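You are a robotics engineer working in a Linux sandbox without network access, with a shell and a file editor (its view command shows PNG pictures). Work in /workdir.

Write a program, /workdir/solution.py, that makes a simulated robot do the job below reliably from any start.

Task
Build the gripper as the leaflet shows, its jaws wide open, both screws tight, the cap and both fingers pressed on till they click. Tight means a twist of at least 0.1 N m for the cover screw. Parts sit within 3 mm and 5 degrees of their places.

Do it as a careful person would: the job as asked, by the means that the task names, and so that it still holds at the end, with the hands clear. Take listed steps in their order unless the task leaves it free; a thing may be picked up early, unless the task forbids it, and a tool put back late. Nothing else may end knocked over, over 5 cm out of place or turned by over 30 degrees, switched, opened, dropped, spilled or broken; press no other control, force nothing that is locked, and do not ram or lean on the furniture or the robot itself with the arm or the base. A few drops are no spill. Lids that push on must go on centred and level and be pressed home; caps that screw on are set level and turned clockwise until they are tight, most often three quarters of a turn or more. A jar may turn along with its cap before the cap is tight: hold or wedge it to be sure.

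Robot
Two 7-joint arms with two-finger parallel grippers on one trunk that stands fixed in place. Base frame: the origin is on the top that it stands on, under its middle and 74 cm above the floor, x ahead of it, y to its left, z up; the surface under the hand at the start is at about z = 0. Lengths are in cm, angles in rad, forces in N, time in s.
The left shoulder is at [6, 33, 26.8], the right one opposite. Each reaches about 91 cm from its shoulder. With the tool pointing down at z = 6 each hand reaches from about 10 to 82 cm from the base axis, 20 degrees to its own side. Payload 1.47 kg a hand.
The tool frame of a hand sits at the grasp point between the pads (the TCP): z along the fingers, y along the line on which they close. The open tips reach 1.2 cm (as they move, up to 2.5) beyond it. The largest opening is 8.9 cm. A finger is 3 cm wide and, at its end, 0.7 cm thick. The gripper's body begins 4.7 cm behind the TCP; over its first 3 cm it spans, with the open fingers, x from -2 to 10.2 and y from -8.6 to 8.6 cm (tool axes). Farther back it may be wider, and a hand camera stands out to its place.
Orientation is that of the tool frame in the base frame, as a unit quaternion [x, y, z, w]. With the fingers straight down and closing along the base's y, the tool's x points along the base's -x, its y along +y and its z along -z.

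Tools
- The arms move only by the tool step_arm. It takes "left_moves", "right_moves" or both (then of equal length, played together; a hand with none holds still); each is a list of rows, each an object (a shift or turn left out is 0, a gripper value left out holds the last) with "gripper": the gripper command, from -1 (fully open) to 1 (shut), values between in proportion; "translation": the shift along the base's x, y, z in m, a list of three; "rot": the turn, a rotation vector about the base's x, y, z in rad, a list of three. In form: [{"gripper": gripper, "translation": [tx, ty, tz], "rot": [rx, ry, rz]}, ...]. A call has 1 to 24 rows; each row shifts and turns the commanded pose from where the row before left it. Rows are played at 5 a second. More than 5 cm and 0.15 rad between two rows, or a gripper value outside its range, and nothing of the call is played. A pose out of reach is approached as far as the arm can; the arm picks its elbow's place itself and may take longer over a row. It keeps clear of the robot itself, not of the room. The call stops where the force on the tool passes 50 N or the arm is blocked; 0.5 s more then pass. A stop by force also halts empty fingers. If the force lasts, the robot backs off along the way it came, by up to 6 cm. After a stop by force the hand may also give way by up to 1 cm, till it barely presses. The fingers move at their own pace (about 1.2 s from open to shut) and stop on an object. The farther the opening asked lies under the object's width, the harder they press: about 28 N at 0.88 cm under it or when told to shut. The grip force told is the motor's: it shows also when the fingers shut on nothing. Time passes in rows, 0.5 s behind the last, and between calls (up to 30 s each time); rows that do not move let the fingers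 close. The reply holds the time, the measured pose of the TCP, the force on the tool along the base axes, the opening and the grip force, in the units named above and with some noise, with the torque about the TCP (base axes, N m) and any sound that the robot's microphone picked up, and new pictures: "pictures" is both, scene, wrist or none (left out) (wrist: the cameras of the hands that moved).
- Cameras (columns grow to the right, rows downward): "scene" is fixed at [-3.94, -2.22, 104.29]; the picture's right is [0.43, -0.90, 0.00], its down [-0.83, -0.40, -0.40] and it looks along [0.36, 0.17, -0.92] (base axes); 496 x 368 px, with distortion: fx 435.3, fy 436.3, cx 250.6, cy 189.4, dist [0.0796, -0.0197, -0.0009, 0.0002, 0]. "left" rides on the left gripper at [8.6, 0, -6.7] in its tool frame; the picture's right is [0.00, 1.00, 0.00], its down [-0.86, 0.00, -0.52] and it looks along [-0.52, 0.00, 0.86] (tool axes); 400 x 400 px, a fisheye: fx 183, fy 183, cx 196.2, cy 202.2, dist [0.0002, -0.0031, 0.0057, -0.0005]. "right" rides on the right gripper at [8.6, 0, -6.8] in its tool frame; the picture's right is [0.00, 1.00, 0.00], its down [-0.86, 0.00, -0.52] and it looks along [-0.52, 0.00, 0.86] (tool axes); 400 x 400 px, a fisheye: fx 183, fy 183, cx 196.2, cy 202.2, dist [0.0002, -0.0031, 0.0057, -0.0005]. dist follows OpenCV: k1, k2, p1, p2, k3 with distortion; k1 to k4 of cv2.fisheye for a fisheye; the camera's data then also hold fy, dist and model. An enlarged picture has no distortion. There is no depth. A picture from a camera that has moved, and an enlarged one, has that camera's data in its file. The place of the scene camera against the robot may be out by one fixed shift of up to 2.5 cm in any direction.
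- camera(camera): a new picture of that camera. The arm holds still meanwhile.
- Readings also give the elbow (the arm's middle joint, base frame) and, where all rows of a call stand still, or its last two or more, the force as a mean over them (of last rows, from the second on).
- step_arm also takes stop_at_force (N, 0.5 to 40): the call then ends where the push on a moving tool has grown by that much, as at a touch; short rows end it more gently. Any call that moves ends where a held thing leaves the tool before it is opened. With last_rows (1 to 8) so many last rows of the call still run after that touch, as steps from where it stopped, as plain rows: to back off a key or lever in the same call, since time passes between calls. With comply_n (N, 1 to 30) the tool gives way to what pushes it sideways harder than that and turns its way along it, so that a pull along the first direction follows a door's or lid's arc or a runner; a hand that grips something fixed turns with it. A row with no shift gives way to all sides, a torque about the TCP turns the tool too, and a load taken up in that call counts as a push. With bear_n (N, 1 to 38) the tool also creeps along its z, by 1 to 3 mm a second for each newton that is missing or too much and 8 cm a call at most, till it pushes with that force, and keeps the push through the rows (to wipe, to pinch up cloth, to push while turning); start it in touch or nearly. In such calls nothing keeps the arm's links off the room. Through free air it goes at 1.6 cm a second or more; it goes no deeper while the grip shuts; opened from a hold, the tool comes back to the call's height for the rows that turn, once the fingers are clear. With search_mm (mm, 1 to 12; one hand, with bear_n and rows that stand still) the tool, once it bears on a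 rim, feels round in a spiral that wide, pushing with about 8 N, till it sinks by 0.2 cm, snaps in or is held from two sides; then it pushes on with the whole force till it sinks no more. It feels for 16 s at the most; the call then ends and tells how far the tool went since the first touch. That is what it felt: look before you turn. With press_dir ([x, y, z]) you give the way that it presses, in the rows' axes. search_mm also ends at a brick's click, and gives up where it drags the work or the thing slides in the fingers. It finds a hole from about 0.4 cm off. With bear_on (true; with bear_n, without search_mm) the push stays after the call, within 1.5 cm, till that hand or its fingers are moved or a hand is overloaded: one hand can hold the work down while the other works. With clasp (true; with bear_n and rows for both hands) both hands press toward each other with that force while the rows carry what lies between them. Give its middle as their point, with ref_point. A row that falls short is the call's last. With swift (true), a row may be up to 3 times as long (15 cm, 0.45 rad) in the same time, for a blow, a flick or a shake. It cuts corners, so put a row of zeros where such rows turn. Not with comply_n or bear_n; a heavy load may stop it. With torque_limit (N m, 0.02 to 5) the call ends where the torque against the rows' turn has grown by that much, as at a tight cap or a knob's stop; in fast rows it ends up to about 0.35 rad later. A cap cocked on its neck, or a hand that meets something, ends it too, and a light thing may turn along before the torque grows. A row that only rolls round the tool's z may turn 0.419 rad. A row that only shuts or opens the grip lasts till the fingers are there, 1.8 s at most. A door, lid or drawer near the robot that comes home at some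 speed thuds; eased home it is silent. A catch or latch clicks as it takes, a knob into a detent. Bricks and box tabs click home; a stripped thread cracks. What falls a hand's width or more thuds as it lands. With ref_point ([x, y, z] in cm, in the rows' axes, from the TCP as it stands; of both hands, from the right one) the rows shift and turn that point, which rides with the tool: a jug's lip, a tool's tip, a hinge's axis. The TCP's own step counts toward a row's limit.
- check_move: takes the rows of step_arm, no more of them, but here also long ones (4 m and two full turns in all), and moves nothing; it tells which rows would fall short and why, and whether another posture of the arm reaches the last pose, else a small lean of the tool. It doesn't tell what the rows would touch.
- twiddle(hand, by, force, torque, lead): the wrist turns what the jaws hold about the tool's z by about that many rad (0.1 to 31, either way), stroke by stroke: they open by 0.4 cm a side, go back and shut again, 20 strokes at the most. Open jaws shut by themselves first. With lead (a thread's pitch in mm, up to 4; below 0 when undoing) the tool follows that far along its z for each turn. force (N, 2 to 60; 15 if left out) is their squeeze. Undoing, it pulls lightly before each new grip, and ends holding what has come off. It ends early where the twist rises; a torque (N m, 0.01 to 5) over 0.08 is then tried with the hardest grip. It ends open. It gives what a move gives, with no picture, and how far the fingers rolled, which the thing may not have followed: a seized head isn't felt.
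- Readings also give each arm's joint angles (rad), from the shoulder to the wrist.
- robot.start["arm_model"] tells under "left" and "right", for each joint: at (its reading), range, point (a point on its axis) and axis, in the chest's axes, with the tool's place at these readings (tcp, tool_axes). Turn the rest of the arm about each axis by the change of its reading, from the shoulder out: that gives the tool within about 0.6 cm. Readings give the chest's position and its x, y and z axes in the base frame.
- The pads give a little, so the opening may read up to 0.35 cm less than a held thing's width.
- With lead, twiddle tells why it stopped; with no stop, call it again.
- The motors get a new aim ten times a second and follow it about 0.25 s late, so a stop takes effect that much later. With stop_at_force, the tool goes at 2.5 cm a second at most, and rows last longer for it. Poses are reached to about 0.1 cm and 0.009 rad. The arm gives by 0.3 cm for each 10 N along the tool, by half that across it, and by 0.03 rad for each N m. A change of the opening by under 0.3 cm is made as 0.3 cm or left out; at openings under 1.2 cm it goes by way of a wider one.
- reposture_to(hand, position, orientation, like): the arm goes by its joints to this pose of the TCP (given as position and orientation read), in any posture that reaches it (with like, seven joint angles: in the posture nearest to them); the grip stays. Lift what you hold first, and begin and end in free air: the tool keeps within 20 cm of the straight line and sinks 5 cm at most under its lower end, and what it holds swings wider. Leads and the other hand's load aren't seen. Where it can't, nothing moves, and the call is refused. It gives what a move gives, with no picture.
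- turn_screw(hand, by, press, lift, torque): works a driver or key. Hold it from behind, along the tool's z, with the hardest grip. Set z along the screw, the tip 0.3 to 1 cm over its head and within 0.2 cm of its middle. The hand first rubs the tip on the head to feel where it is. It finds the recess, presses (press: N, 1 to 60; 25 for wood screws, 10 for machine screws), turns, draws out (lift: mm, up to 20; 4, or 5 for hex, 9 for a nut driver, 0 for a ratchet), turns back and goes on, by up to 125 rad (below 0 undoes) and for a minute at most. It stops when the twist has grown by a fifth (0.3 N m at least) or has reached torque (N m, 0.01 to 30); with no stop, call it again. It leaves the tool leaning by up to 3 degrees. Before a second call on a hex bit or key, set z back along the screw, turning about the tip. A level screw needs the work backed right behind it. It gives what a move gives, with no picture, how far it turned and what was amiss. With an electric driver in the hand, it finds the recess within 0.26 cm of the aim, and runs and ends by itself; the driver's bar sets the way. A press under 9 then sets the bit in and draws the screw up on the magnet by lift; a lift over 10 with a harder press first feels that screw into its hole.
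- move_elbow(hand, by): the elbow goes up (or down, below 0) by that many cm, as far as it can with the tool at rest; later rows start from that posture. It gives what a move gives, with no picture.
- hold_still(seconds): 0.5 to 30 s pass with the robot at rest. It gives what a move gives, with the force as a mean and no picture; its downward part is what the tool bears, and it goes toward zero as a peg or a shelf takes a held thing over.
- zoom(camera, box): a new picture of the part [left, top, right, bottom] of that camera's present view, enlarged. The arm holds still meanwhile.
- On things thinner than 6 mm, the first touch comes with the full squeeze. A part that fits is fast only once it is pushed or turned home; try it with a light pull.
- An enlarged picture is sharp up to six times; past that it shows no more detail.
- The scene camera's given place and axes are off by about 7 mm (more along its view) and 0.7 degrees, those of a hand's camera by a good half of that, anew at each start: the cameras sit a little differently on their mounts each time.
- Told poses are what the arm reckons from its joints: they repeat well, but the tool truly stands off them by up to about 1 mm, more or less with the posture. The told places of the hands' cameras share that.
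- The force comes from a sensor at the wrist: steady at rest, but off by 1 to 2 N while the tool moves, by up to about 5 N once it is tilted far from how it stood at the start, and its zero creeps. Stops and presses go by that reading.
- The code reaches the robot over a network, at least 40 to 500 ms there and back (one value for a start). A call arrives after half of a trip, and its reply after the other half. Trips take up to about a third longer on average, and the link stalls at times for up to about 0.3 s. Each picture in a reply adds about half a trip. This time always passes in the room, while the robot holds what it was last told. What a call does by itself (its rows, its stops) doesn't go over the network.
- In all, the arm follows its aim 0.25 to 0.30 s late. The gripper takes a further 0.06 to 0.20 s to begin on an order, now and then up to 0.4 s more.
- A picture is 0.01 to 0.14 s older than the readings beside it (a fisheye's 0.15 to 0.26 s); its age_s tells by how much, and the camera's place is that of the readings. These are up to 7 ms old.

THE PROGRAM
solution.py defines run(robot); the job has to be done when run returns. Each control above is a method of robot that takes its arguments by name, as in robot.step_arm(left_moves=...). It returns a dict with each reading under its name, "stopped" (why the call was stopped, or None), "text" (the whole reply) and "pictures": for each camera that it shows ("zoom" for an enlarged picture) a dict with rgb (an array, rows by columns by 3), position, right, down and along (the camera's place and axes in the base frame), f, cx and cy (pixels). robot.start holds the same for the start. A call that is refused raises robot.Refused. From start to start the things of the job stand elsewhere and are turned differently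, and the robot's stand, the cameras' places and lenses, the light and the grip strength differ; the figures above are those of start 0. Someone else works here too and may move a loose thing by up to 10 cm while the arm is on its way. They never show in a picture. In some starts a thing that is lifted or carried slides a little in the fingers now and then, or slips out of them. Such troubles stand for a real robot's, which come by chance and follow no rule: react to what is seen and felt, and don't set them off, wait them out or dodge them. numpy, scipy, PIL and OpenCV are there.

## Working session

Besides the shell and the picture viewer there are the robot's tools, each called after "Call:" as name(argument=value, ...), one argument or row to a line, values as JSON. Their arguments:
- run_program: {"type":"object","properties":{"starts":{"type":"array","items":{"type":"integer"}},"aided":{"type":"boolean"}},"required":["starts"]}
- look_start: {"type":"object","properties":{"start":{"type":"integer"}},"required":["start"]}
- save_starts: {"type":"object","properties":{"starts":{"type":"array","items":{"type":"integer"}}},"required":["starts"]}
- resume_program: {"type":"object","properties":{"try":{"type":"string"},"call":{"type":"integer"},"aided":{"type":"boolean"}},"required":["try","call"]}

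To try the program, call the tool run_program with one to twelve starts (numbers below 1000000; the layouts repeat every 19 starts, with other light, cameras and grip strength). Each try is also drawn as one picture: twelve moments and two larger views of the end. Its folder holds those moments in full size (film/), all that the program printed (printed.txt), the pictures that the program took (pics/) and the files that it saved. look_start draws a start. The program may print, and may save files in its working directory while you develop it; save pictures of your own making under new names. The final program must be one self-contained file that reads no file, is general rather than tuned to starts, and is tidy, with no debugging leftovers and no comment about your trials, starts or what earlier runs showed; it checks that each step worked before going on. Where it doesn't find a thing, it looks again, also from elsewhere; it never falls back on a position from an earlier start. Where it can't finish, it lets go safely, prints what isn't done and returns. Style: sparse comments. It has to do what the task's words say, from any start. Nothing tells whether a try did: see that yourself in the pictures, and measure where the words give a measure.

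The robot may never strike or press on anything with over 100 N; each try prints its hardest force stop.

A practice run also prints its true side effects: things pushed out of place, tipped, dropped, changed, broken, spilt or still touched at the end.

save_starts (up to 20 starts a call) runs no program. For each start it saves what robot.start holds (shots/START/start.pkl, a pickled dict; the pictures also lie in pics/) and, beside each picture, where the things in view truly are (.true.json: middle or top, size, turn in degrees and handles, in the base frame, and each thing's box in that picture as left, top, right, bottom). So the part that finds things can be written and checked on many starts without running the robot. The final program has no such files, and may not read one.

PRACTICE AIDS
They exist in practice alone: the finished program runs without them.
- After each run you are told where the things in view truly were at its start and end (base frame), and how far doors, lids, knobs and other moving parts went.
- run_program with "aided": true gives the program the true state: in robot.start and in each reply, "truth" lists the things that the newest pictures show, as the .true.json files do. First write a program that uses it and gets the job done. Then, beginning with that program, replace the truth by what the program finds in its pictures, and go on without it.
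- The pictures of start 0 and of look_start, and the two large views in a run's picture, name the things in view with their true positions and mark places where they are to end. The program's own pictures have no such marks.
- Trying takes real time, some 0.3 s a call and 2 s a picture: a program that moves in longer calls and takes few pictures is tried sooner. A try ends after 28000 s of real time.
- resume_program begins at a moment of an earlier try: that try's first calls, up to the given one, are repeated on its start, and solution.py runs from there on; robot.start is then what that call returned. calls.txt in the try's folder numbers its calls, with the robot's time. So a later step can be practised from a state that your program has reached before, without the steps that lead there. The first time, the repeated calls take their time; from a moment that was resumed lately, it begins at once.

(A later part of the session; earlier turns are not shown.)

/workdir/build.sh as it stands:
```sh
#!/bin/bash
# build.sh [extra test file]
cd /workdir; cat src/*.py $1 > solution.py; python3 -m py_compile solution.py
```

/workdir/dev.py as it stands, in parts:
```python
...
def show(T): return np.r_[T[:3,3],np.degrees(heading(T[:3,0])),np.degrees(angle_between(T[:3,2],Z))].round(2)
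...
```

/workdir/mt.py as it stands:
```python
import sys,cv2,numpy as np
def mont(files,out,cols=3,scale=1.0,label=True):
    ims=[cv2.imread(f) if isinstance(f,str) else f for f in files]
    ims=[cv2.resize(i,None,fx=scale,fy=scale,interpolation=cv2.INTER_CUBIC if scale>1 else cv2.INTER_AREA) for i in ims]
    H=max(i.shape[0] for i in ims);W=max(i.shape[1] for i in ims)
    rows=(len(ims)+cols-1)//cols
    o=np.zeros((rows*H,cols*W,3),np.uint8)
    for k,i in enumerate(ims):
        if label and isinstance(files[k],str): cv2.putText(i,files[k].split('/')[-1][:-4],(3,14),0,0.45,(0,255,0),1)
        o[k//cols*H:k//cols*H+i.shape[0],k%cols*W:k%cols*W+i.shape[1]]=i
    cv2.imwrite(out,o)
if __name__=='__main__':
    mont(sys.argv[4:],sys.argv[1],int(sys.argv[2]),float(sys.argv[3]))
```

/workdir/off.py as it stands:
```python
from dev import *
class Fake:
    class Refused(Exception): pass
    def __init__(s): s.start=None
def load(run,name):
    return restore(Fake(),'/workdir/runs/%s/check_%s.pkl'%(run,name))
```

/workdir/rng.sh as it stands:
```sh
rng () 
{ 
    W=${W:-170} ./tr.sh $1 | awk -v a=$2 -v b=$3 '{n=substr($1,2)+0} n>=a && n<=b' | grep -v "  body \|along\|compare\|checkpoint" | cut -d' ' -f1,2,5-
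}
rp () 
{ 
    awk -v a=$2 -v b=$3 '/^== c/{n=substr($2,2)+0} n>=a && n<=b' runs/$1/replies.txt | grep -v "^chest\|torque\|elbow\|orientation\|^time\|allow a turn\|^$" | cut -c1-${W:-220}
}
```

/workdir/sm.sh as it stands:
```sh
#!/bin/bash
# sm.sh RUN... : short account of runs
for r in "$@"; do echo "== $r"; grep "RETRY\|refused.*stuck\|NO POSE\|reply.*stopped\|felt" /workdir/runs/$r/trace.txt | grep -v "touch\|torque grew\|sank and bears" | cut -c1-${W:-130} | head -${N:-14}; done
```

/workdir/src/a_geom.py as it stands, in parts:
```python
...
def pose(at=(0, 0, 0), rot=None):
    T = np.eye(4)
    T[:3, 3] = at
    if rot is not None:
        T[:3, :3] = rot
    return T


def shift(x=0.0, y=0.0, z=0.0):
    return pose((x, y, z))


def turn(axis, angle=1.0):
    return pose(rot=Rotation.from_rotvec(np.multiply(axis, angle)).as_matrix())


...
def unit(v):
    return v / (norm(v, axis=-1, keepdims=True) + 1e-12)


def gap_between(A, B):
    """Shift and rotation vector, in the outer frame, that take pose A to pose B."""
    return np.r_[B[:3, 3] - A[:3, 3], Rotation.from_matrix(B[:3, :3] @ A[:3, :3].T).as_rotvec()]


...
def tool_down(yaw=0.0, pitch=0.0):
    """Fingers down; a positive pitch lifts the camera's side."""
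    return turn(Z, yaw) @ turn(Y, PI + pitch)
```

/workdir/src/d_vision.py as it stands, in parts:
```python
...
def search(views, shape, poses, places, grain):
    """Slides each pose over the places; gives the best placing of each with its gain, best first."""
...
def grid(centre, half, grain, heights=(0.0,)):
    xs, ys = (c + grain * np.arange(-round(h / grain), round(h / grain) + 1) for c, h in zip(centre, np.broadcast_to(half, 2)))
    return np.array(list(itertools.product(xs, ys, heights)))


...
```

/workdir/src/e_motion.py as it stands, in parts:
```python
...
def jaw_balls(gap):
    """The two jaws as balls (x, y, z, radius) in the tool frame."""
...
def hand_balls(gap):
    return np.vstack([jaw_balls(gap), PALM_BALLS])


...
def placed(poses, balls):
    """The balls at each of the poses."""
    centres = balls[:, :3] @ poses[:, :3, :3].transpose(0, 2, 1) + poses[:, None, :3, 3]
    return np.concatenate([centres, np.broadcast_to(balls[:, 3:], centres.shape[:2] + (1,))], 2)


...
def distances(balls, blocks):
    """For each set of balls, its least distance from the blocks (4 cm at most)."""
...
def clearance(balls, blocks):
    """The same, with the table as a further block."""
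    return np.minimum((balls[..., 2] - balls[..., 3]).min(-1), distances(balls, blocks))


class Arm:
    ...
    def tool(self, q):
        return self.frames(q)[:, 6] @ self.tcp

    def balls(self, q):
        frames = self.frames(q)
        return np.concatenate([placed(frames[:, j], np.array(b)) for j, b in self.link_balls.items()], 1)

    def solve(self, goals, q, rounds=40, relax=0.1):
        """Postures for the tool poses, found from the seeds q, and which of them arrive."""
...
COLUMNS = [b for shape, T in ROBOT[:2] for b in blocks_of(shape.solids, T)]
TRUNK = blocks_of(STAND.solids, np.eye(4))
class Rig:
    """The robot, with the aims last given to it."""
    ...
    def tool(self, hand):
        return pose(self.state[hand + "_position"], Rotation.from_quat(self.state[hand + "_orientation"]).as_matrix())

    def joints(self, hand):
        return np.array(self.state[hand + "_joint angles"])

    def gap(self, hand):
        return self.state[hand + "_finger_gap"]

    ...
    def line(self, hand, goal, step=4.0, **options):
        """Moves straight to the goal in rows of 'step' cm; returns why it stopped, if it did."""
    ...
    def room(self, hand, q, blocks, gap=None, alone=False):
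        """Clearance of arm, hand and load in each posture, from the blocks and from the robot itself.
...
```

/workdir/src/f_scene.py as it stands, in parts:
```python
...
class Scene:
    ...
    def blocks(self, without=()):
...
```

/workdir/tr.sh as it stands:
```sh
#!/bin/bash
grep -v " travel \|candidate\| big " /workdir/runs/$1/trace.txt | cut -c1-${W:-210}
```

```bash
cd /workdir; . ./rng.sh; ls runs | tail -8; rng 027_start28 840 960 | head -70; ls runs/027_start28/*.pkl | xargs -n1 basename | tr '\n' ' '
```

```text
026_start7
026_start9
027_start15
027_start16
027_start22
027_start24
027_start26
027_start28
c844 v218 identify cap 0.73/25.3 0.73/25.4 0.61/14.6 0.24/-4.7
c844 v218 inspect right cap 3 [47.53 -7.13  0.03 -1.09  0.23] True [ 47.53  -7.13   0.03 115.2    0.04] low 0.03 0.72 0.97
c844 v218 pick right cap cost 0.62 grasp [ -0.     0.     2.92 180.   180.  ] tool [ 47.53  -7.12   2.95 -66.59 179.96]
c847 v219 last look [ 0.04  0.09  0.01  0.06  0.04 -0.  ] 0.66 22.21
c849 v219 down [ 0.03  0.02  0.06 -0.12  0.04  0.1 ] [ 0.5 -0.2  0.4]
c851 v219 closed right cap gap 2.21 width 2.20 [ 0.6 -0.1  0.5]
c855 v220 held 1 [-0.09 -0.06  0.08 -0.17 -0.81 -0.  ] 0.76 20.11 1
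c865 v225   reply step_arm {'stopped': "stopped in row 18 (right hand): touch", 'heard': 'snap'}
c865 v225   descent left -0.02 [ 0.03 -0.03  0.02  0.02  0.11 -0.  ] [ 0.  -0.2 -0.1]
c870 v227 verify cap [-0.02  0.    0.04  0.38 -0.33 -0.  ] 0.75 0.73 body [34.07  0.34  0.06 82.95  0.19]
c882 v230 identify finger 0.76/51.0 0.76/51.0 0.58/26.3 0.54/22.5 0.54/23.2 0.31/-2.9
c882 v230 inspect left finger 3 [45.07  9.65  1.1  74.45 89.81] True [45.07  9.65  1.1  73.26 89.92] low 0.10 0.76 0.75
c882 v230 pick left finger cost 2.24 grasp [  2.15  -0.     4.6   -0.   135.  ] tool [ 44.89   5.05   3.26  87.62 135.08]
c889 v231 last look [ 0.03  0.01 -0.02  0.04  0.    0.  ] 0.80 23.21
c891 v231 down [-0.05  0.01 -0.02 -0.07  0.07  0.03] [-0.7 -0.9  1. ]
c893 v231 closed left finger gap 1.80 width 1.80 [-0.8 -0.7  1.5]
c895 v231   reply step_arm {'stopped': 'stopped in row 4 (left hand): the held thing left the tool; the commanded pose is now the measured one'}
c895 v231 RETRY a thing left the jaws
c907 v234 identify finger 0.76/50.2 0.76/50.2 0.60/25.8 0.54/22.5 0.57/23.6 0.25/-8.3
c907 v234 inspect left finger 3 [  20.77   35.18    1.07 -153.96   90.21] True [  20.77   35.18    1.06 -149.14   90.06] low 0.06 0.76 0.82
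c907 v234 pick left finger cost 4.70 grasp [  2.56  -0.     2.97  -0.   150.  ] tool [ 20.48  32.21   3.62  84.7  119.94]
c914 v235 last look [-0.04 -0.07  0.01 -0.04  0.   -0.1 ] 0.78 23.21
c916 v235 down [ 0.02 -0.02 -0.03  0.09 -0.11  0.19] [-0.8 -1.1  1.1]
c918 v235 closed left finger gap 2.01 width 2.00 [-0.5 -1.1  1.4]
c920 v235   reply step_arm {'stopped': 'stopped in row 4 (left hand): the held thing left the tool; the commanded pose is now the measured one'}
c920 v235 RETRY a thing left the jaws
c922 v235 NO POSE left 153 8
c922 v235 NO POSE left 91 8
c922 v235 NO POSE left 151 8
c922 v235 NO POSE left 102 8
c922 v235 NO POSE left 9 8
c940 v247 NO POSE left 2 4
c940 v247 NO POSE left 2 4
c940 v247 NO POSE left 2 4
c940 v247 NO POSE left 2 4
c940 v247 NO POSE left 9 8
c940 v247 NO POSE left 215 8
c940 v247 NO POSE left 199 8
c940 v247 NO POSE left 199 8
c940 v247 NO POSE left 48 8
c940 v247 NO POSE left 58 8
c940 v247 NO POSE left 58 8
c940 v247 NO POSE left 9 8
c946 v250 identify finger 0.14/-18.7 0.16/-22.1 0.16/-18.4 0.18/-15.0 0.21/-13.6 0.13/-8.3 0.27/-3.4
c946 v250 inspect right finger 3 [ 69.   -20.25   2.29   0.17 145.91] False [ 69.   -20.25   2.29   0.17 145.91] low -1.97 0.28 0.88
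c946 v250 NO POSE left 9 8
c954 v253 identify finger 0.13/-20.1 0.24/-7.2 0.23/-7.1 0.20/-9.7 0.24/-7.7 0.17/-14.8 0.31/-2.2
c954 v253 inspect right finger 3 [ 43.48 -14.1    1.09 178.84  66.04] False [ 43.48 -14.1    1.09 178.84  66.04] low 0.06 0.30 0.52
c954 v253 NO POSE left 9 8
check_bush_659.pkl check_bush_693.pkl check_bush_733.pkl check_bush_763.pkl check_cap_834.pkl check_cover_219.pkl check_finger_1017.pkl check_finger_1129.pkl check_finger_1217.pkl check_finger_1309.pkl check_finger_1387.pkl check_finger_1468.pkl check_finger_1551.pkl check_finger_871.pkl check_finger_897.pkl check_finger_922.pkl check_pinion_179.pkl check_screw_261.pkl check_screw_307.pkl check_slide_131.pkl check_slide_84.pkl check_tightening_372.pkl fits.pkl 
```

```bash
cd /workdir; . ./rng.sh; ./sm.sh 027_start16 027_start26 027_start22 027_start24 027_start15
```

```text
== 027_start16
c197 v72 t379 cpu44   felt left -0.10 [ 0.01 -0.02  0.1  -0.14 -0.05  0.98] [2.2 2.  2. ]
c272 v91 t519 cpu58 RETRY the screw had to be laid down first
c693 v192 t1495 cpu109   felt left 0.03 [ 0.02 -0.02 -0.03 -0.09  0.08 -0.  ] [-0.4  0.4  0. ]
c806 v222 t1702 cpu121 refused left [-0.29 -0.44  0.58  2.89  0.03  1.31  2.79] stuck [-0.16 -0.08  0.09  0.01  0.08  0.01 -0.27]
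c809 v222 t1706 cpu121 refused left [-0.35 -0.46  0.65  2.89  0.05  1.31  2.76] stuck [-0.1  -0.07  0.02  0.01  0.05  0.01 -0.25]
c819 v223 t1723 cpu122 RETRY fell short
c843 v227 t1768 cpu125 RETRY fell short
c865 v231 t1809 cpu128 RETRY fell short
c887 v235 t1850 cpu131 RETRY fell short
c908 v239 t1890 cpu134 RETRY fell short
c932 v243 t1935 cpu137 RETRY fell short
== 027_start26
c218 v72 t424 cpu54   felt left -0.12 [-0.02  0.05  0.12 -0.39  0.41 -0.25] [3.6 2.2 6. ]
c674 v190 t1444 cpu109   felt left 0.05 [ 0.01 -0.04 -0.05  0.07  0.25  0.  ] [-0.5  0.2  0. ]
c811 v222 t1692 cpu123 RETRY the finger had to be laid down first
c836 v227 t1738 cpu129 RETRY the finger had to be laid down first
c861 v232 t1781 cpu133 RETRY the finger had to be laid down first
== 027_start22
c231 v78 t347 cpu46   reply reposture_to {'stopped': 'stopped (right hand): the held thing left the tool; the commanded pose is no
c231 v78 t347 cpu46 RETRY a thing left the jaws
c276 v90 t436 cpu49   felt left 0.67 [-0.04 -0.12 -0.67  0.21 -0.1  -0.78] [-0.6 -1.8  6.6]
c286 v94 t466 cpu49   felt left 0.66 [ 0.1   0.16 -0.66  0.42  0.4  -1.95] [ 1.8 -0.7  4.9]
c296 v98 t495 cpu49   felt left 0.65 [ 0.03  0.18 -0.65  0.41 -0.04 -0.45] [-0.5  0.1  6. ]
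c300 v100 t499 cpu49 RETRY the cover does not go in
c311 v101 t519 cpu49 RETRY a thing left the jaws
c400 v122 t676 cpu77 RETRY the screw has moved
c438 v127 t744 cpu89 RETRY the screw had to be laid down first
c511 v144 t853 cpu95 NO POSE left 0 0
c511 v144 t853 cpu95 NO POSE left 0 0
c511 v144 t853 cpu95 NO POSE left 0 0
c920 v257 t1647 cpu141 RETRY no grip on the bush
c973 v272 t1727 cpu147   felt left 0.62 [-0.05 -0.06 -0.62 -0.1  -0.35 -0.  ] [ 0.5 -0.9  1.7]
== 027_start24
c100 v42 t158 cpu35 RETRY no grip on the slide
c364 v135 t525 cpu66 RETRY the screw has moved
c429 v152 t623 cpu75 RETRY the screw had to be laid down first
c780 v238 t1370 cpu118   felt left -0.01 [ 0.03  0.02  0.01 -0.35  0.4  -0.  ] [1.6 2.3 6.8]
c852 v257 t1474 cpu128 RETRY the finger had to be laid down first
== 027_start15
c134 v54 t223 cpu39 RETRY the slide has moved
c323 v111 t529 cpu68 RETRY the screw has moved
c333 v115 t546 cpu73 RETRY the screw has moved
c343 v119 t564 cpu79 RETRY the screw has moved
c353 v123 t584 cpu87 RETRY the screw has moved
c380 v128 t633 cpu94 RETRY the screw had to be laid down first
```

```bash
cd /workdir; cat dev.py; cat > t17.py <<'E'
from off import *
job=load('027_start28','finger_922'); rig,sc=job.rig,job.scene
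h='left'; q=rig.joints(h); arm=rig.arms[h]
print(q, show(rig.tool(h)), rig.gap(h), 'room',rig.room(h,q[None],sc.blocks()))
own=hand_balls(rig.gap(h)); hands=placed(arm.tool(q),own); links=arm.balls(q)
print('blocks',clearance(hands,sc.blocks()),'col',distances(hands,COLUMNS),'links',clearance(links,sc.blocks()+TRUNK),clearance(links[:,7:],COLUMNS))
stout=hands[:,own[:,3]>0.9]
a,b=stout,links[:,:5]
print((norm(a[:, :, None, :3] - b[:, None, :, :3], axis=-1) - a[:, :, None, 3] - b[:, None, :, 3]).min())
print(arm.limits)
for d in (Z,X,X+Z,Y,-Y):
  for r in (2,5,10,16):
    T=shift(*unit(d)*r)@rig.tool(h); p,ok=arm.solve(T,[q],12); print(d,r,ok,p[0],rig.room(h,p,sc.blocks()))
E
./build.sh; python3 t17.py; . ./rng.sh; rp 027_start28 908 922 | grep -v "^right\|finger_force\|wrist_force"
```

```text
import glob,pickle,os,json
for _f in sorted(glob.glob('/workdir/src/*.py')):
    exec(compile(open(_f).read(),_f,'exec'))
from mt import mont
np.set_printoptions(precision=3,suppress=True,linewidth=170)
def draw(view,items,scale=2,gam=0.7,screens=(),r=14):
    im=cv2.resize(view.rgb[...,::-1],None,fx=scale,fy=scale,interpolation=cv2.INTER_CUBIC)
    im=(255*(im/255.)**gam).astype(np.uint8)
    pts,tan,_=Model(list(items),np.eye(4),[1]*6).outline(view,list(screens)) if items else ([],0,0)
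    if not len(pts): return im
    px,n=view.normals(pts,tan)
    miss,st,_=view.nearest_edges(px,n,0.8,2.0)
    for p,m,s in zip(px,miss,st):
        q=((p+0.5)*scale-0.5)*16
        cv2.circle(im,(int(q[0]),int(q[1])),r,(0,255,0) if s>0.5 and abs(m)<1.3 else (255,0,255),-1,cv2.LINE_AA,4)
    return im
def trace(*a): print(*[("%.2f" % x if isinstance(x, float) else x) for x in a])
def loadview(d,n,mount=None):
    m=pickle.load(open(f'{d}/views/{n:03d}.pkl','rb')); T=m['told']
    v=View(dict(rgb=cv2.imread(f'{d}/views/{n:03d}.jpg')[...,::-1].copy(),f=m['f'],cx=m['centre'][0],cy=m['centre'][1],position=T[:3,3],right=T[:3,0],down=T[:3,1],along=T[:3,2]),m['mount'] if mount is None else mount[m['hand']])
    v.hand=m['hand']; v.tools=m['tools'] if 'tools' in m else [(m['tool'],m['gap'])]
    v.screens=ROBOT+[s for T,g in v.tools for s in hand_screens(T,g)]
    return v
def truth(i):
    seen={}
    for c in ['scene','left','right']:
        for t in json.load(open(f'/workdir/shots/{i%19}/pics/000_{c}.true.json'))['things']: seen[(t['name'],tuple(t['centre']))]=t
    return list(seen.values())
def show(T): return np.r_[T[:3,3],np.degrees(heading(T[:3,0])),np.degrees(angle_between(T[:3,2],Z))].round(2)
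def loadall(d,mount=None): return [loadview(d,int(os.path.basename(f)[:3]),mount) for f in sorted(glob.glob(d+'/views/*.pkl'))]
def mosaic(views,s=4,z=0):
    xs=np.arange(80,-8,-1/s); ys=np.arange(80,-80,-1/s); YY,XX=np.meshgrid(ys,xs); P=np.dstack([XX,YY,0*XX+z])
    best=np.full(XX.shape,1e9); out=np.zeros(XX.shape+(3,),np.uint8)
    for v in views:
        uv=v.project(P).astype(np.float32); d=np.abs(uv-200).max(2); m=(d<best)&(d<200); best[m]=d[m]
        out[m]=cv2.remap(cv2.GaussianBlur(v.rgb,(0,0),0.3*12/s)[...,::-1],uv,None,cv2.INTER_LINEAR)[m]
    return out
[ 1.007  0.536  0.134  2.578  2.571 -1.11   0.04 ] [ 20.39  32.23   9.63  83.7  120.13] 8.84 room [1.618]
blocks [4.] col [1.618] links [3.424] [4.]
11.987763110748464
[[-3.004  3.004]
 [-1.975  2.009]
 [-3.004  3.004]
 [-0.002  3.109]
 [-3.004  3.004]
 [-1.608  3.057]
 [-3.004  3.004]]
[0. 0. 1.] 2 [ True] [ 1.005  0.458  0.128  2.596  2.589 -1.152 -0.005] [0.143]
[0. 0. 1.] 5 [ True] [ 0.99   0.343  0.131  2.616  2.609 -1.226 -0.07 ] [0.024]
[0. 0. 1.] 10 [ True] [ 0.974  0.16   0.124  2.625  2.63  -1.362 -0.185] [0.024]
[0. 0. 1.] 16 [ True] [ 0.932 -0.03   0.133  2.595  2.629 -1.536 -0.324] [0.024]
[1. 0. 0.] 2 [ True] [ 0.975  0.545  0.098  2.544  2.524 -1.119  0.005] [2.668]
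[1. 0. 0.] 5 [ True] [ 0.92   0.563  0.061  2.484  2.46  -1.139 -0.046] [4.]
[1. 0. 0.] 10 [ True] [ 0.831  0.606  0.015  2.362  2.373 -1.172 -0.138] [2.806]
[1. 0. 0.] 16 [ True] [ 0.733  0.677 -0.019  2.181  2.3   -1.214 -0.258] [2.007]
[1. 0. 1.] 2 [ True] [ 0.98   0.488  0.107  2.567  2.549 -1.146 -0.015] [1.447]
[1. 0. 1.] 5 [ True] [ 0.931  0.425  0.082  2.542  2.512 -1.205 -0.093] [3.049]
[1. 0. 1.] 10 [ True] [ 0.863  0.343  0.034  2.472  2.454 -1.296 -0.233] [4.]
[1. 0. 1.] 16 [ True] [ 0.798  0.287 -0.021  2.347  2.392 -1.392 -0.404] [4.]
[0. 1. 0.] 2 [ True] [ 1.003  0.516  0.109  2.638  2.541 -1.066  0.052] [0.899]
[0. 1. 0.] 5 [ True] [ 0.987  0.491  0.078  2.727  2.484 -1.006  0.081] [0.308]
[0. 1. 0.] 10 [ True] [ 0.973  0.467 -0.003  2.866  2.354 -0.903  0.15 ] [1.457]
[0. 1. 0.] 16 [ True] [ 0.946  0.474 -0.135  3.025  2.091 -0.787  0.31 ] [-1.935]
[-0. -1. -0.] 2 [ True] [ 1.025  0.557  0.141  2.515  2.6   -1.146  0.024] [2.438]
[-0. -1. -0.] 5 [ True] [ 1.041  0.594  0.16   2.417  2.633 -1.207  0.008] [2.268]
[-0. -1. -0.] 10 [ True] [ 1.069  0.666  0.184  2.244  2.675 -1.309 -0.012] [2.382]
[-0. -1. -0.] 16 [ True] [ 1.11   0.767  0.197  2.015  2.709 -1.436 -0.036] [4.]
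== c908 step_arm {'left_moves': "1 x {'gripper': 0.3033707865168539}"}
left_position: [21.4, 31.27, 10.85]
left_mean force: [-0.61, -1.0, 0.75]
left_finger_gap: 3.03
left_joint angles: [0.407, -0.815, -0.005, 3.032, -0.222, 1.215, -0.536]
left_position: [21.38, 31.23, 15.85]
left_finger_gap: 3.03
left_joint angles: [0.417, -0.92, 0.002, 2.929, -0.201, 1.417, -0.571]
left_position: [32.48, 8.17, 16.59]
left_finger_gap: 3.03
left_joint angles: [0.614, -0.492, 0.035, 2.819, 0.724, 0.541, -0.391]
left_position: [40.06, 15.93, 11.3]
left_finger_gap: 3.03
left_joint angles: [0.745, -0.079, 0.138, 2.723, 1.66, -0.339, -0.22]
left_position: [20.52, 32.24, 14.65]
left_finger_gap: 3.03
left_joint angles: [1.009, 0.339, 0.106, 2.615, 2.609, -1.223, -0.07]
left_position: [20.51, 32.16, 9.58]
left_finger_gap: 3.03
left_joint angles: [1.026, 0.545, 0.108, 2.567, 2.578, -1.108, 0.038]
== c914 zoom {'camera': 'left', 'box': [158, 236, 237, 316]}
== c915 step_arm {'left_moves': "4 x {'translation': [-0.0001, -0.0002, -0.0095], 'rot': [-0.0002, 0.0, -0.0004]}"}
left_position: [20.4, 32.11, 5.81]
left_finger_gap: 3.03
left_joint angles: [1.044, 0.686, 0.105, 2.52, 2.55, -1.031, 0.108]
== c916 step_arm {'left_moves': "11 x {'translation': [0.0, 0.0, -0.002], 'rot': [0.0, 0.0, 0.0]}", 'stop_at_force': 5}
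left_position: [20.45, 32.13, 3.6]
left_finger_gap: 3.03
left_joint angles: [1.052, 0.77, 0.101, 2.485, 2.531, -0.993, 0.143]
== c917 step_arm {'left_moves': "1 x {'gripper': 1.0}"}
left_position: [20.45, 32.12, 3.6]
left_mean force: [-0.62, -1.06, 1.26]
left_finger_gap: 2.01
left_joint angles: [1.052, 0.77, 0.101, 2.485, 2.531, -0.993, 0.143]
== c918 step_arm {'left_moves': '2 x {}'}
left_position: [20.45, 32.12, 3.6]
left_mean force: [-0.55, -1.08, 1.33]
left_finger_gap: 2.01
left_joint angles: [1.052, 0.77, 0.101, 2.485, 2.531, -0.993, 0.143]
== c919 step_arm {'left_moves': "3 x {'translation': [-0.0001, 0.0001, 0.0021], 'rot': [-0.0005, 0.0007, -0.0011]}"}
left_position: [20.42, 32.21, 4.28]
left_finger_gap: 2.01
left_joint angles: [1.047, 0.74, 0.106, 2.505, 2.531, -1.0, 0.129]
== c920 step_arm {'left_moves': "4 x {'translation': [0.0, 0.0, 0.0135], 'rot': [0.0, 0.0, 0.0]}"}
left_position: [20.38, 32.23, 9.66]
left_finger_gap: 0.0
left_joint angles: [1.005, 0.534, 0.134, 2.578, 2.571, -1.11, 0.04]
stopped in row 4 (left hand): the held thing left the tool; the commanded pose is now the measured one
== c921 step_arm {'left_moves': '8 x {}'}
left_position: [20.39, 32.22, 9.65]
left_mean force: [-0.65, -0.89, 1.19]
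left_finger_gap: 0.0
left_joint angles: [1.007, 0.536, 0.134, 2.578, 2.571, -1.11, 0.04]
== c922 step_arm {'left_moves': "1 x {'gripper': -1.0}"}
left_position: [20.39, 32.23, 9.63]
left_mean force: [-0.64, -0.94, 1.2]
left_finger_gap: 8.84
left_joint angles: [1.007, 0.536, 0.134, 2.578, 2.571, -1.11, 0.04]
```

```bash
cd /workdir; . ./rng.sh; rng 027_start16 795 960 | grep -v identify | head -50; rp 027_start16 816 819 | grep -v "^right\|finger_force\|wrist_force"; rp 027_start16 803 807 | grep -v "^right\|finger_force\|wrist_force"
```

```text
c799 v222 inspect left finger 3 [ 14.96  35.33   1.07 149.36  85.35] False [ 14.96  35.33   1.07 149.36  85.35] low 0.07 0.79 0.74
c799 v222 pick left finger cost 2.99 grasp [  1.93  -0.     3.03  -0.   135.  ] tool [ 17.47  33.97   3.24 151.34 139.65]
c806 v222 refused left [-0.29 -0.44  0.58  2.89  0.03  1.31  2.79] stuck [-0.16 -0.08  0.09  0.01  0.08  0.01 -0.27]
c809 v222 refused left [-0.35 -0.46  0.65  2.89  0.05  1.31  2.76] stuck [-0.1  -0.07  0.02  0.01  0.05  0.01 -0.25]
c817 v222 refused left [-0.13  0.33  0.45  2.52  2.87 -1.05  0.08] glided [-0.   -0.02 -0.   -0.    0.01 -0.02 -0.01]
c818 v223 last look [ 0.05  0.04  0.   -0.01 -0.01 -0.04] 0.81 22.31
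c819 v223 RETRY fell short
c832 v226 inspect left finger 3 [ 14.96  35.32   1.05 148.15  85.27] False [ 14.96  35.32   1.05 148.15  85.27] low 0.05 0.72 0.77
c832 v226 pick left finger cost 3.15 grasp [  2.13  -0.     3.22  -0.   150.  ] tool [ 17.63  33.88   3.44 151.06 124.72]
c841 v226 refused left [-0.19  0.63  0.56  2.38  2.77 -1.25  0.27] glided [ 0.03 -0.01 -0.03 -0.    0.01 -0.   -0.02]
c842 v227 last look [ 0.03  0.04 -0.01 -0.04 -0.07  0.03] 0.78 26.71
c843 v227 RETRY fell short
c854 v230 inspect left finger 3 [ 14.94  35.31   1.05 149.28  85.29] False [ 14.94  35.31   1.05 149.28  85.29] low 0.05 0.72 0.76
c854 v230 pick left finger cost 3.40 grasp [  1.63  -0.     3.22  -0.   150.  ] tool [ 17.65  33.85   2.94 151.23 124.71]
c863 v230 refused left [-0.19  0.65  0.56  2.38  2.76 -1.24  0.28] glided [ 0.02 -0.02 -0.03 -0.    0.02 -0.   -0.03]
c864 v231 last look [ 0.05  0.07 -0.01 -0.02 -0.03  0.02] 0.79 26.61
c865 v231 RETRY fell short
c876 v234 inspect left finger 3 [ 14.94  35.32   1.07 148.82  85.35] False [ 14.94  35.32   1.07 148.82  85.35] low 0.07 0.72 0.76
c876 v234 pick left finger cost 3.95 grasp [  2.13  -0.     3.22  -0.   150.  ] tool [ 17.61  33.87   3.45 151.13 124.65]
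c885 v234 refused left [-0.19  0.63  0.56  2.38  2.77 -1.25  0.27] glided [ 0.03 -0.01 -0.03 -0.    0.01  0.   -0.01]
c886 v235 last look [ 0.05  0.06 -0.01 -0.04 -0.05 -0.  ] 0.78 26.71
c887 v235 RETRY fell short
c898 v238 inspect left finger 3 [ 14.93  35.33   1.06 149.29  85.31] False [ 14.93  35.33   1.06 149.29  85.31] low 0.06 0.72 0.76
c898 v238 pick left finger cost 4.17 grasp [  1.93  -0.     3.03  -0.   135.  ] tool [ 17.45  33.97   3.23 151.32 139.69]
c906 v238 refused left [-0.13  0.33  0.45  2.52  2.87 -1.05  0.08] glided [ 0.02 -0.03 -0.03 -0.01  0.01 -0.02 -0.03]
c907 v239 last look [ 0.06  0.02 -0.   -0.01 -0.01  0.02] 0.82 22.31
c908 v239 RETRY fell short
c921 v242 inspect left finger 3 [ 14.93  35.32   1.06 148.89  85.29] False [ 14.93  35.32   1.06 148.89  85.29] low 0.06 0.72 0.76
c921 v242 pick left finger cost 4.31 grasp [  1.63  -0.     3.22  -0.   150.  ] tool [ 17.64  33.85   2.95 151.15 124.71]
c930 v242 refused left [-0.19  0.65  0.56  2.38  2.76 -1.24  0.28] glided [ 0.02 -0.02 -0.02 -0.    0.01 -0.   -0.02]
c931 v243 last look [ 0.08  0.03 -0.01 -0.03 -0.04  0.05] 0.78 26.61
c932 v243 RETRY fell short
c943 v246 inspect left finger 3 [ 14.94  35.33   1.06 149.75  85.31] False [ 14.94  35.33   1.06 149.75  85.31] low 0.07 0.72 0.76
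c943 v246 pick left finger cost 4.21 grasp [  2.65  -0.     4.39 180.   135.  ] tool [ 18.6   33.35   4.06 -28.66 139.69]
c946 v247 last look [ 0.01 -0.02 -0.   -0.01 -0.07 -0.12] 0.73 31.21
c948 v247 down [ 0.01  0.01  0.03 -0.26 -0.01  0.06] [-0.1 -0.5  0.1]
c950 v247 closed left finger gap 1.79 width 1.80 [-0.2 -0.6  0.3]
c958 v248 held 1 [ 0.13 -0.02 -0.25  0.43  0.66  0.21] 0.69 19.81 13
c959 v249   jaw [-0. -0.  0. -0. -0.  0.] 0.00 0.01
== c816 step_arm {'left_moves': "2 x {'translation': [-0.0001, -0.0001, -0.027], 'rot': [-0.001, 0.0002, 0.0]}"}
left_position: [18.54, 34.53, 14.5]
left_finger_gap: 3.07
left_joint angles: [-0.106, 0.178, 0.394, 2.487, 2.915, -1.203, -0.03]
== c817 step_arm {'left_moves': "2 x {'translation': [-0.0052, -0.0027, -0.0263], 'rot': [-0.0109, 0.0024, 0.0041]}"}
left_position: [17.6, 34.05, 10.06]
left_finger_gap: 3.07
left_joint angles: [-0.131, 0.311, 0.447, 2.515, 2.88, -1.073, 0.066]
left hand out of reach, approached as far as the arm can: row 2 (row 2: the arm would meet the robot's body; short by 0.9 cm and 0.0 rad)
== c818 zoom {'camera': 'left', 'box': [157, 207, 234, 285]}
== c819 step_arm {'left_moves': "4 x {'translation': [0.0001, 0.0001, -0.0095], 'rot': [0.0, 0.0, -0.0002]}"}
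left_position: [17.61, 34.06, 10.08]
left_finger_gap: 3.07
left_joint angles: [-0.131, 0.309, 0.447, 2.517, 2.88, -1.072, 0.065]
left hand out of reach, approached as far as the arm can: row 1 (row 1: the arm would meet the robot's body; short by 1.0 cm and 0.0 rad)
== c803 step_arm {'left_moves': "2 x {'translation': [-0.0011, -0.0027, -0.0026], 'rot': [0.0725, 0.0124, 0.0575]}"}
left_position: [18.38, 35.85, 10.77]
left_finger_gap: 3.07
left_joint angles: [-0.431, -0.59, 0.454, 2.906, 0.077, 1.33, 2.047]
== c804 step_arm {'left_moves': "2 x {'translation': [-0.0012, -0.0029, -0.0026], 'rot': [0.0744, 0.0039, 0.0535]}"}
left_position: [18.14, 35.28, 10.34]
left_finger_gap: 3.07
left_joint angles: [-0.44, -0.56, 0.557, 2.899, 0.087, 1.328, 2.264]
== c805 step_arm {'left_moves': "2 x {'translation': [-0.0014, -0.0031, -0.0026], 'rot': [0.0753, -0.0044, 0.0495]}"}
left_position: [17.79, 34.59, 9.73]
left_finger_gap: 3.07
left_joint angles: [-0.445, -0.531, 0.665, 2.896, 0.098, 1.321, 2.485]
== c806 step_arm {'left_moves': "2 x {'translation': [-0.0017, -0.0033, -0.0026], 'rot': [0.075, -0.0127, 0.0455]}"}
left_position: [17.77, 34.5, 9.67]
left_finger_gap: 3.07
left_joint angles: [-0.449, -0.527, 0.675, 2.896, 0.101, 1.319, 2.513]
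left hand out of reach, approached as far as the arm can: row 1 (row 1: the arm would meet the robot's body; short by 0.3 cm and 0.07 rad)
== c807 step_arm {'left_moves': "1 x {'translation': [0.0005, 0.0015, 0.0009], 'rot': [-0.0186, 0.0038, -0.0137]}"}
left_position: [17.81, 34.73, 9.77]
left_finger_gap: 3.07
left_joint angles: [-0.449, -0.532, 0.66, 2.897, 0.094, 1.319, 2.478]
```

```bash
cd /workdir; cat > xp.py <<'E'
def run(robot):
    import pickle, re
    rig = Rig(robot); h = "left"; foot = rig.arms[h].foot; rnd = np.random.default_rng(1); out = []
    T0 = rig.tool(h)
    for k in range(260):
        az, z = rnd.uniform(-1.0, 0.6), rnd.uniform(2, 16)
        o = np.array([np.cos(az), np.sin(az), 0])
        R = (turn(np.cross(Z, o), rnd.uniform(-0.1, 1.0)) @ turn(o, rnd.uniform(-0.4, 0.4)) @ tool_down(az + rnd.uniform(-1.7, 1.7)))[:3, :3]
        A, B = pose(foot + 27 * o + z * Z, R), pose(foot + 5 * o + z * Z, R)
        rows = []
        for a, b in ((T0, A), (A, B)):
            d = gap_between(a, b); rows.append({"translation": (d[:3] / 100).tolist(), "rot": d[3:].tolist(), "gripper": 0.3})
        try: t = robot.check_move(left_moves=rows)["text"]
        except robot.Refused as e: t = "refused " + str(e)
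        out.append((A, B, t))
    pickle.dump(out, open("probe.pkl", "wb"))
    for o in out[:4]: print(o[2][:400])
E
./build.sh xp.py
```

```text
(no output)
```

Call:
run_program(
  starts=[0],
)

```text
start 0: the program ran to its end; ended at 82 s after 260 calls; force stops 0; side effects: none; picture: runs/028_start0/film.png
truly, at the start (base frame, cm): gripper body middle [32.1, 8.5, 4.4], turned -102.0 degrees; toothed slide middle [29.8, 42.0, 2.6], turned -90.0 degrees; red finger pad middle [44.1, 18.5, 1.6], turned -158.0 degrees; toothed slide middle [21.5, 38.0, 2.2], turned -11.0 degrees; red finger pad middle [63.6, 38.5, 1.6], turned 138.0 degrees; brass pinion middle [14.6, -6.0, 1.3], turned -56.0 degrees; blue slotted cover middle [35.3, -13.5, 1.3], turned -90.0 degrees; flanged bush middle [34.9, -33.5, 0.8], turned 73.0 degrees; gripper finger middle [30.0, 22.2, 1.1], turned -112.0 degrees; gripper finger middle [41.9, 31.9, 1.9], turned -12.0 degrees; yellow shaft cap middle [22.3, 2.4, 0.7], turned 144.0 degrees; cover screw middle [41.4, 5.0, 0.4], turned 129.0 degrees; cover screw middle [22.6, 6.4, 0.4], turned -37.0 degrees; gripper leaflet middle [62.3, 7.4, 13.3], turned -90.0 degrees; cross screwdriver middle [44.3, -16.5, 2.4], turned -90.0 degrees; jaw board middle [36.8, 36.5, 0.5], turned -90.0 degrees
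truly, at the end (base frame, cm): gripper body middle [32.1, 8.5, 4.4], turned -102.0 degrees; toothed slide middle [29.8, 42.0, 2.6], turned -90.0 degrees; red finger pad middle [44.1, 18.5, 1.6], turned -158.0 degrees; toothed slide middle [21.5, 38.0, 2.2], turned -11.0 degrees; red finger pad middle [63.6, 38.5, 1.6], turned 138.0 degrees; brass pinion middle [14.6, -6.0, 1.3], turned -56.0 degrees; blue slotted cover middle [35.3, -13.5, 1.3], turned -90.0 degrees; flanged bush middle [34.9, -33.5, 0.8], turned 73.0 degrees; gripper finger middle [30.0, 22.2, 1.1], turned -112.0 degrees; gripper finger middle [41.9, 31.9, 1.9], turned -12.0 degrees; yellow shaft cap middle [22.3, 2.4, 0.7], turned 144.0 degrees; cover screw middle [41.4, 5.0, 0.4], turned 129.0 degrees; cover screw middle [22.6, 6.4, 0.4], turned -37.0 degrees; gripper leaflet middle [62.3, 7.4, 13.3], turned -90.0 degrees; cross screwdriver middle [44.3, -16.5, 2.4], turned -90.0 degrees; jaw board middle [36.8, 36.5, 0.5], turned -90.0 degrees
left hand would fall short: row 2 (row 2: the arm would meet the robot's body; short by 10.5 cm and 0.0 rad; no clear posture reaches the last pose from here)
left hand would fall short: row 2 (row 2: the arm would meet the robot's body; short by 7.9 cm and 0.0 rad; no clear posture reaches the last pose from here)
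left hand would fall short: row 2 (row 2: the arm would meet the robot's body; short by 7.7 cm and 0.0 rad; no clear posture reaches the last pose from here)
left hand would fall short: row 2 (row 2: the arm would meet the robot's body; short by 7.4 cm and 0.0 rad; no clear posture reaches the last pose from here)
```

```bash
cd /workdir; cat > t18.py <<'E'
from off import *
import re
P=pickle.load(open('runs/028_start0/probe.pkl','rb'))
S=[]
for A,B,t in P:
    m=re.search(r"row 2: the arm would meet the robot's body; short by ([\d.]+) cm and ([\d.]+)",t)
    if m and 'row 1' not in t and float(m[2])<0.03: S.append(pose(B[:3,3]+unit(A[:3,3]-B[:3,3])*float(m[1]),B[:3,:3]))
print(len(S), collections.Counter(re.sub(r"[\d.]+","",t)[:110] for _,_,t in P).most_common(5))
S=np.array(S); balls=hand_balls(3.1)
pl=placed(S,balls)
d=distances(pl,COLUMNS); print(np.percentile(d,[0,5,25,50,75,95,100]))
per=np.array([distances(pl[:,i:i+1],COLUMNS) for i in range(len(balls))]); who=per.argmin(0)
for w in np.unique(who): print(w,balls[w],(who==w).sum(),np.percentile(d[who==w],[0,25,50,75,100]))
cam=pl[:,len(jaw_balls(3.1))+5,:3]; r=norm(cam[:,:2]-(6,33),axis=1); tip=S[:,:3,3]; rt=norm(tip[:,:2]-(6,33),axis=1)
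import matplotlib; matplotlib.use('Agg'); import matplotlib.pyplot as plt
f,a=plt.subplots(1,2,figsize=(12,6)); a[0].scatter(r,cam[:,2],c=rt); a[1].scatter(rt,tip[:,2],c=r); a[0].grid(); a[1].grid(); f.savefig('v/a.png',dpi=70)
pickle.dump(S,open('S.pkl','wb'))
E
./build.sh; python3 t18.py
```

```text
174 [("left hand would fall short: row  (row : the arm would meet the robot's body; short by  cm and  rad; no clear p", 174), ('left hand would fall short: row ,  (row : the arm would meet the other arm; short by  cm and  rad; no clear po', 33), ('left hand would fall short: row ,  (row : joint ,  at its end ( is at the shoulder); short by  cm and  rad; no', 24), ("left hand would fall short: row ,  (row : the arm would meet the robot's body; short by  cm and  rad; no clear", 22), ('left hand would fall short: row  (row : joint ,  at its end ( is at the shoulder); short by  cm and  rad; no c', 6)]
[-1.075 -0.255  1.068  3.003  4.     4.     4.   ]
0 [-1.2   -1.88   2.165  0.33 ] 53 [4. 4. 4. 4. 4.]
15 [ 0.6   -1.88   2.165  0.33 ] 1 [-0.144 -0.144 -0.144 -0.144 -0.144]
20 [ 1.2   -1.88   2.165  0.33 ] 2 [-0.481 -0.148  0.186  0.519  0.852]
21 [ 1.2   -1.88   1.595  0.33 ] 1 [2.926 2.926 2.926 2.926 2.926]
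27 [ 1.42  -1.65   2.395  0.1  ] 1 [3.185 3.185 3.185 3.185 3.185]
28 [ 1.42  -2.1    2.395  0.1  ] 17 [0.735 2.281 3.145 3.597 3.826]
29 [-0.45  -2.45   1.345  0.32 ] 1 [3.369 3.369 3.369 3.369 3.369]
40 [ 0.    -5.409 -4.305  1.1  ] 24 [0.653 1.645 2.245 2.902 3.764]
46 [-0.6    1.88   2.165  0.33 ] 1 [-0.069 -0.069 -0.069 -0.069 -0.069]
67 [-1.42   2.1    2.395  0.1  ] 1 [3.149 3.149 3.149 3.149 3.149]
68 [1.42  1.65  2.395 0.1  ] 2 [1.101 1.593 2.086 2.578 3.071]
69 [1.42  2.1   2.395 0.1  ] 9 [0.736 2.083 3.048 3.846 3.968]
81 [ 0.     5.409 -4.305  1.1  ] 2 [3.391 3.44  3.49  3.539 3.588]
85 [ 0.  -2.4 -9.7  3. ] 1 [3.719 3.719 3.719 3.719 3.719]
87 [ 8.5  0.  -7.5  2. ] 58 [-1.075  0.004  0.63   1.82   3.523]Traceback (most recent call last):
  File "/workdir/t18.py", line 15, in <module>
    import matplotlib; matplotlib.use('Agg'); import matplotlib.pyplot as plt
    ^^^^^^^^^^^^^^^^^
ModuleNotFoundError: No module named 'matplotlib'
```

```bash
cd /workdir; cat > t19.py <<'E'
from off import *
S=pickle.load(open('S.pkl','rb'))
def plot(r,z,c):
    im=np.full((620,520,3),255,np.uint8)
    for k in range(0,31,5): cv2.line(im,(k*20,0),(k*20,620),(200,)*3); cv2.line(im,(0,610-k*20),(520,610-k*20),(200,)*3); cv2.putText(im,str(k),(k*20,615),0,0.4,0); cv2.putText(im,str(k),(0,610-k*20),0,0.4,0)
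    for a,b,d in zip(r,z,c): cv2.circle(im,(int(a*20),int(610-b*20)),3,(0,0,255) if d else (255,0,0),-1)
    return im
ims=[]
rt=norm(S[:,:2,3]-(6,33),axis=1)
for p in ((8.6,0,-6.8),(0,0,0),(0,0,-7)):
    c=(S@np.r_[p,1])[:,:3]; ims.append(plot(norm(c[:,:2]-(6,33),axis=1),c[:,2],S[:,2,3]>9))
cv2.imwrite('v/a.png',np.hstack(ims))
E
python3 t19.py
```

```text
Traceback (most recent call last):
  File "/workdir/t19.py", line 2, in <module>
    S=pickle.load(open('S.pkl','rb'))
                  ~~~~^^^^^^^^^^^^^^
FileNotFoundError: [Errno 2] No such file or directory: 'S.pkl'
```

View /workdir/v/a.png

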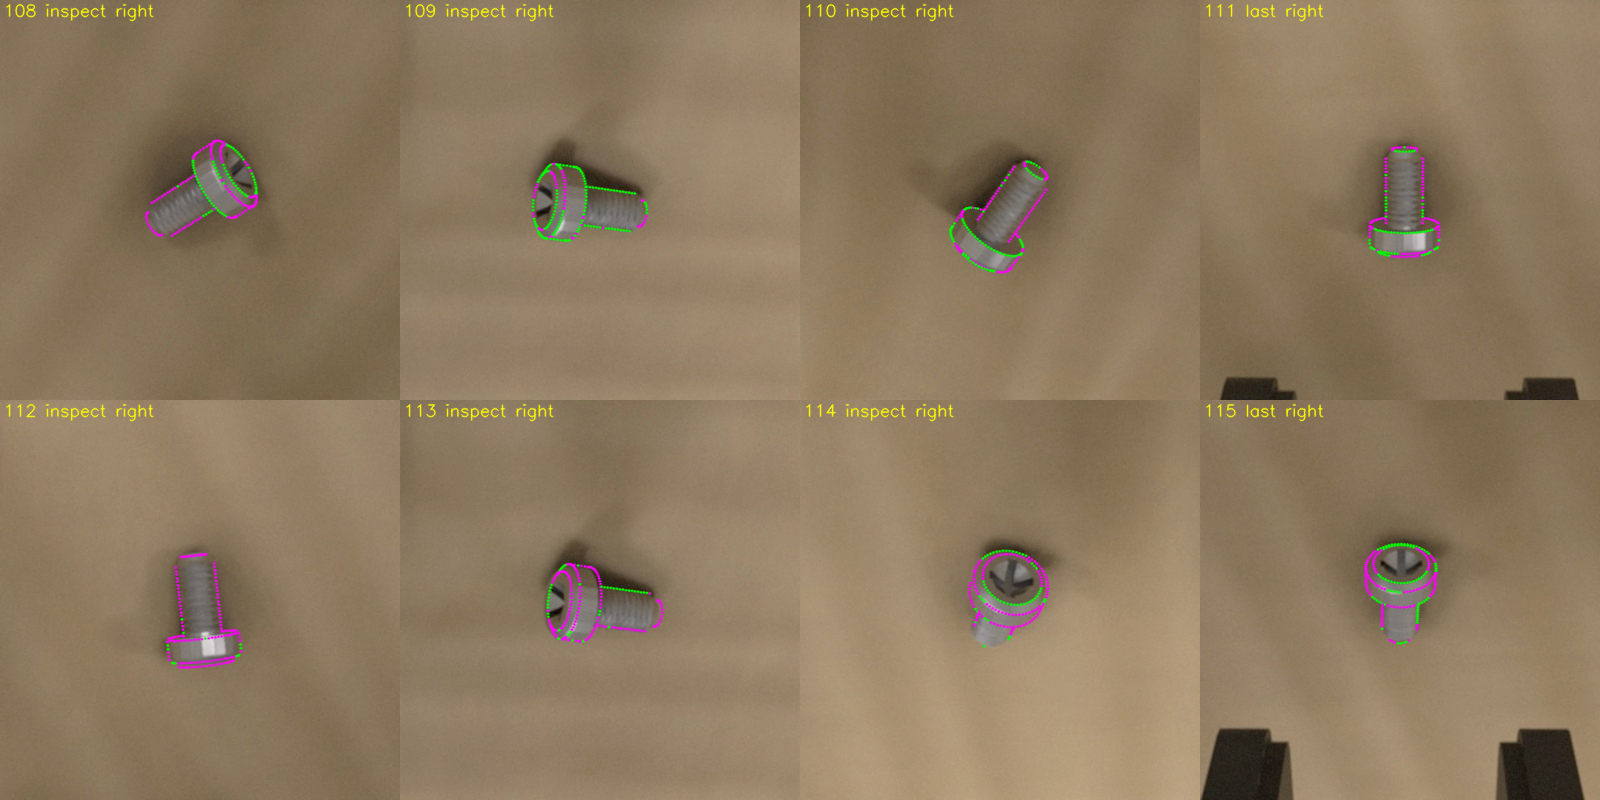

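```bash
cd /workdir; sed -i '/matplotlib/d; /plt\./d' t18.py; python3 t18.py >/dev/null; python3 t19.py
```

```text
(no output)
```

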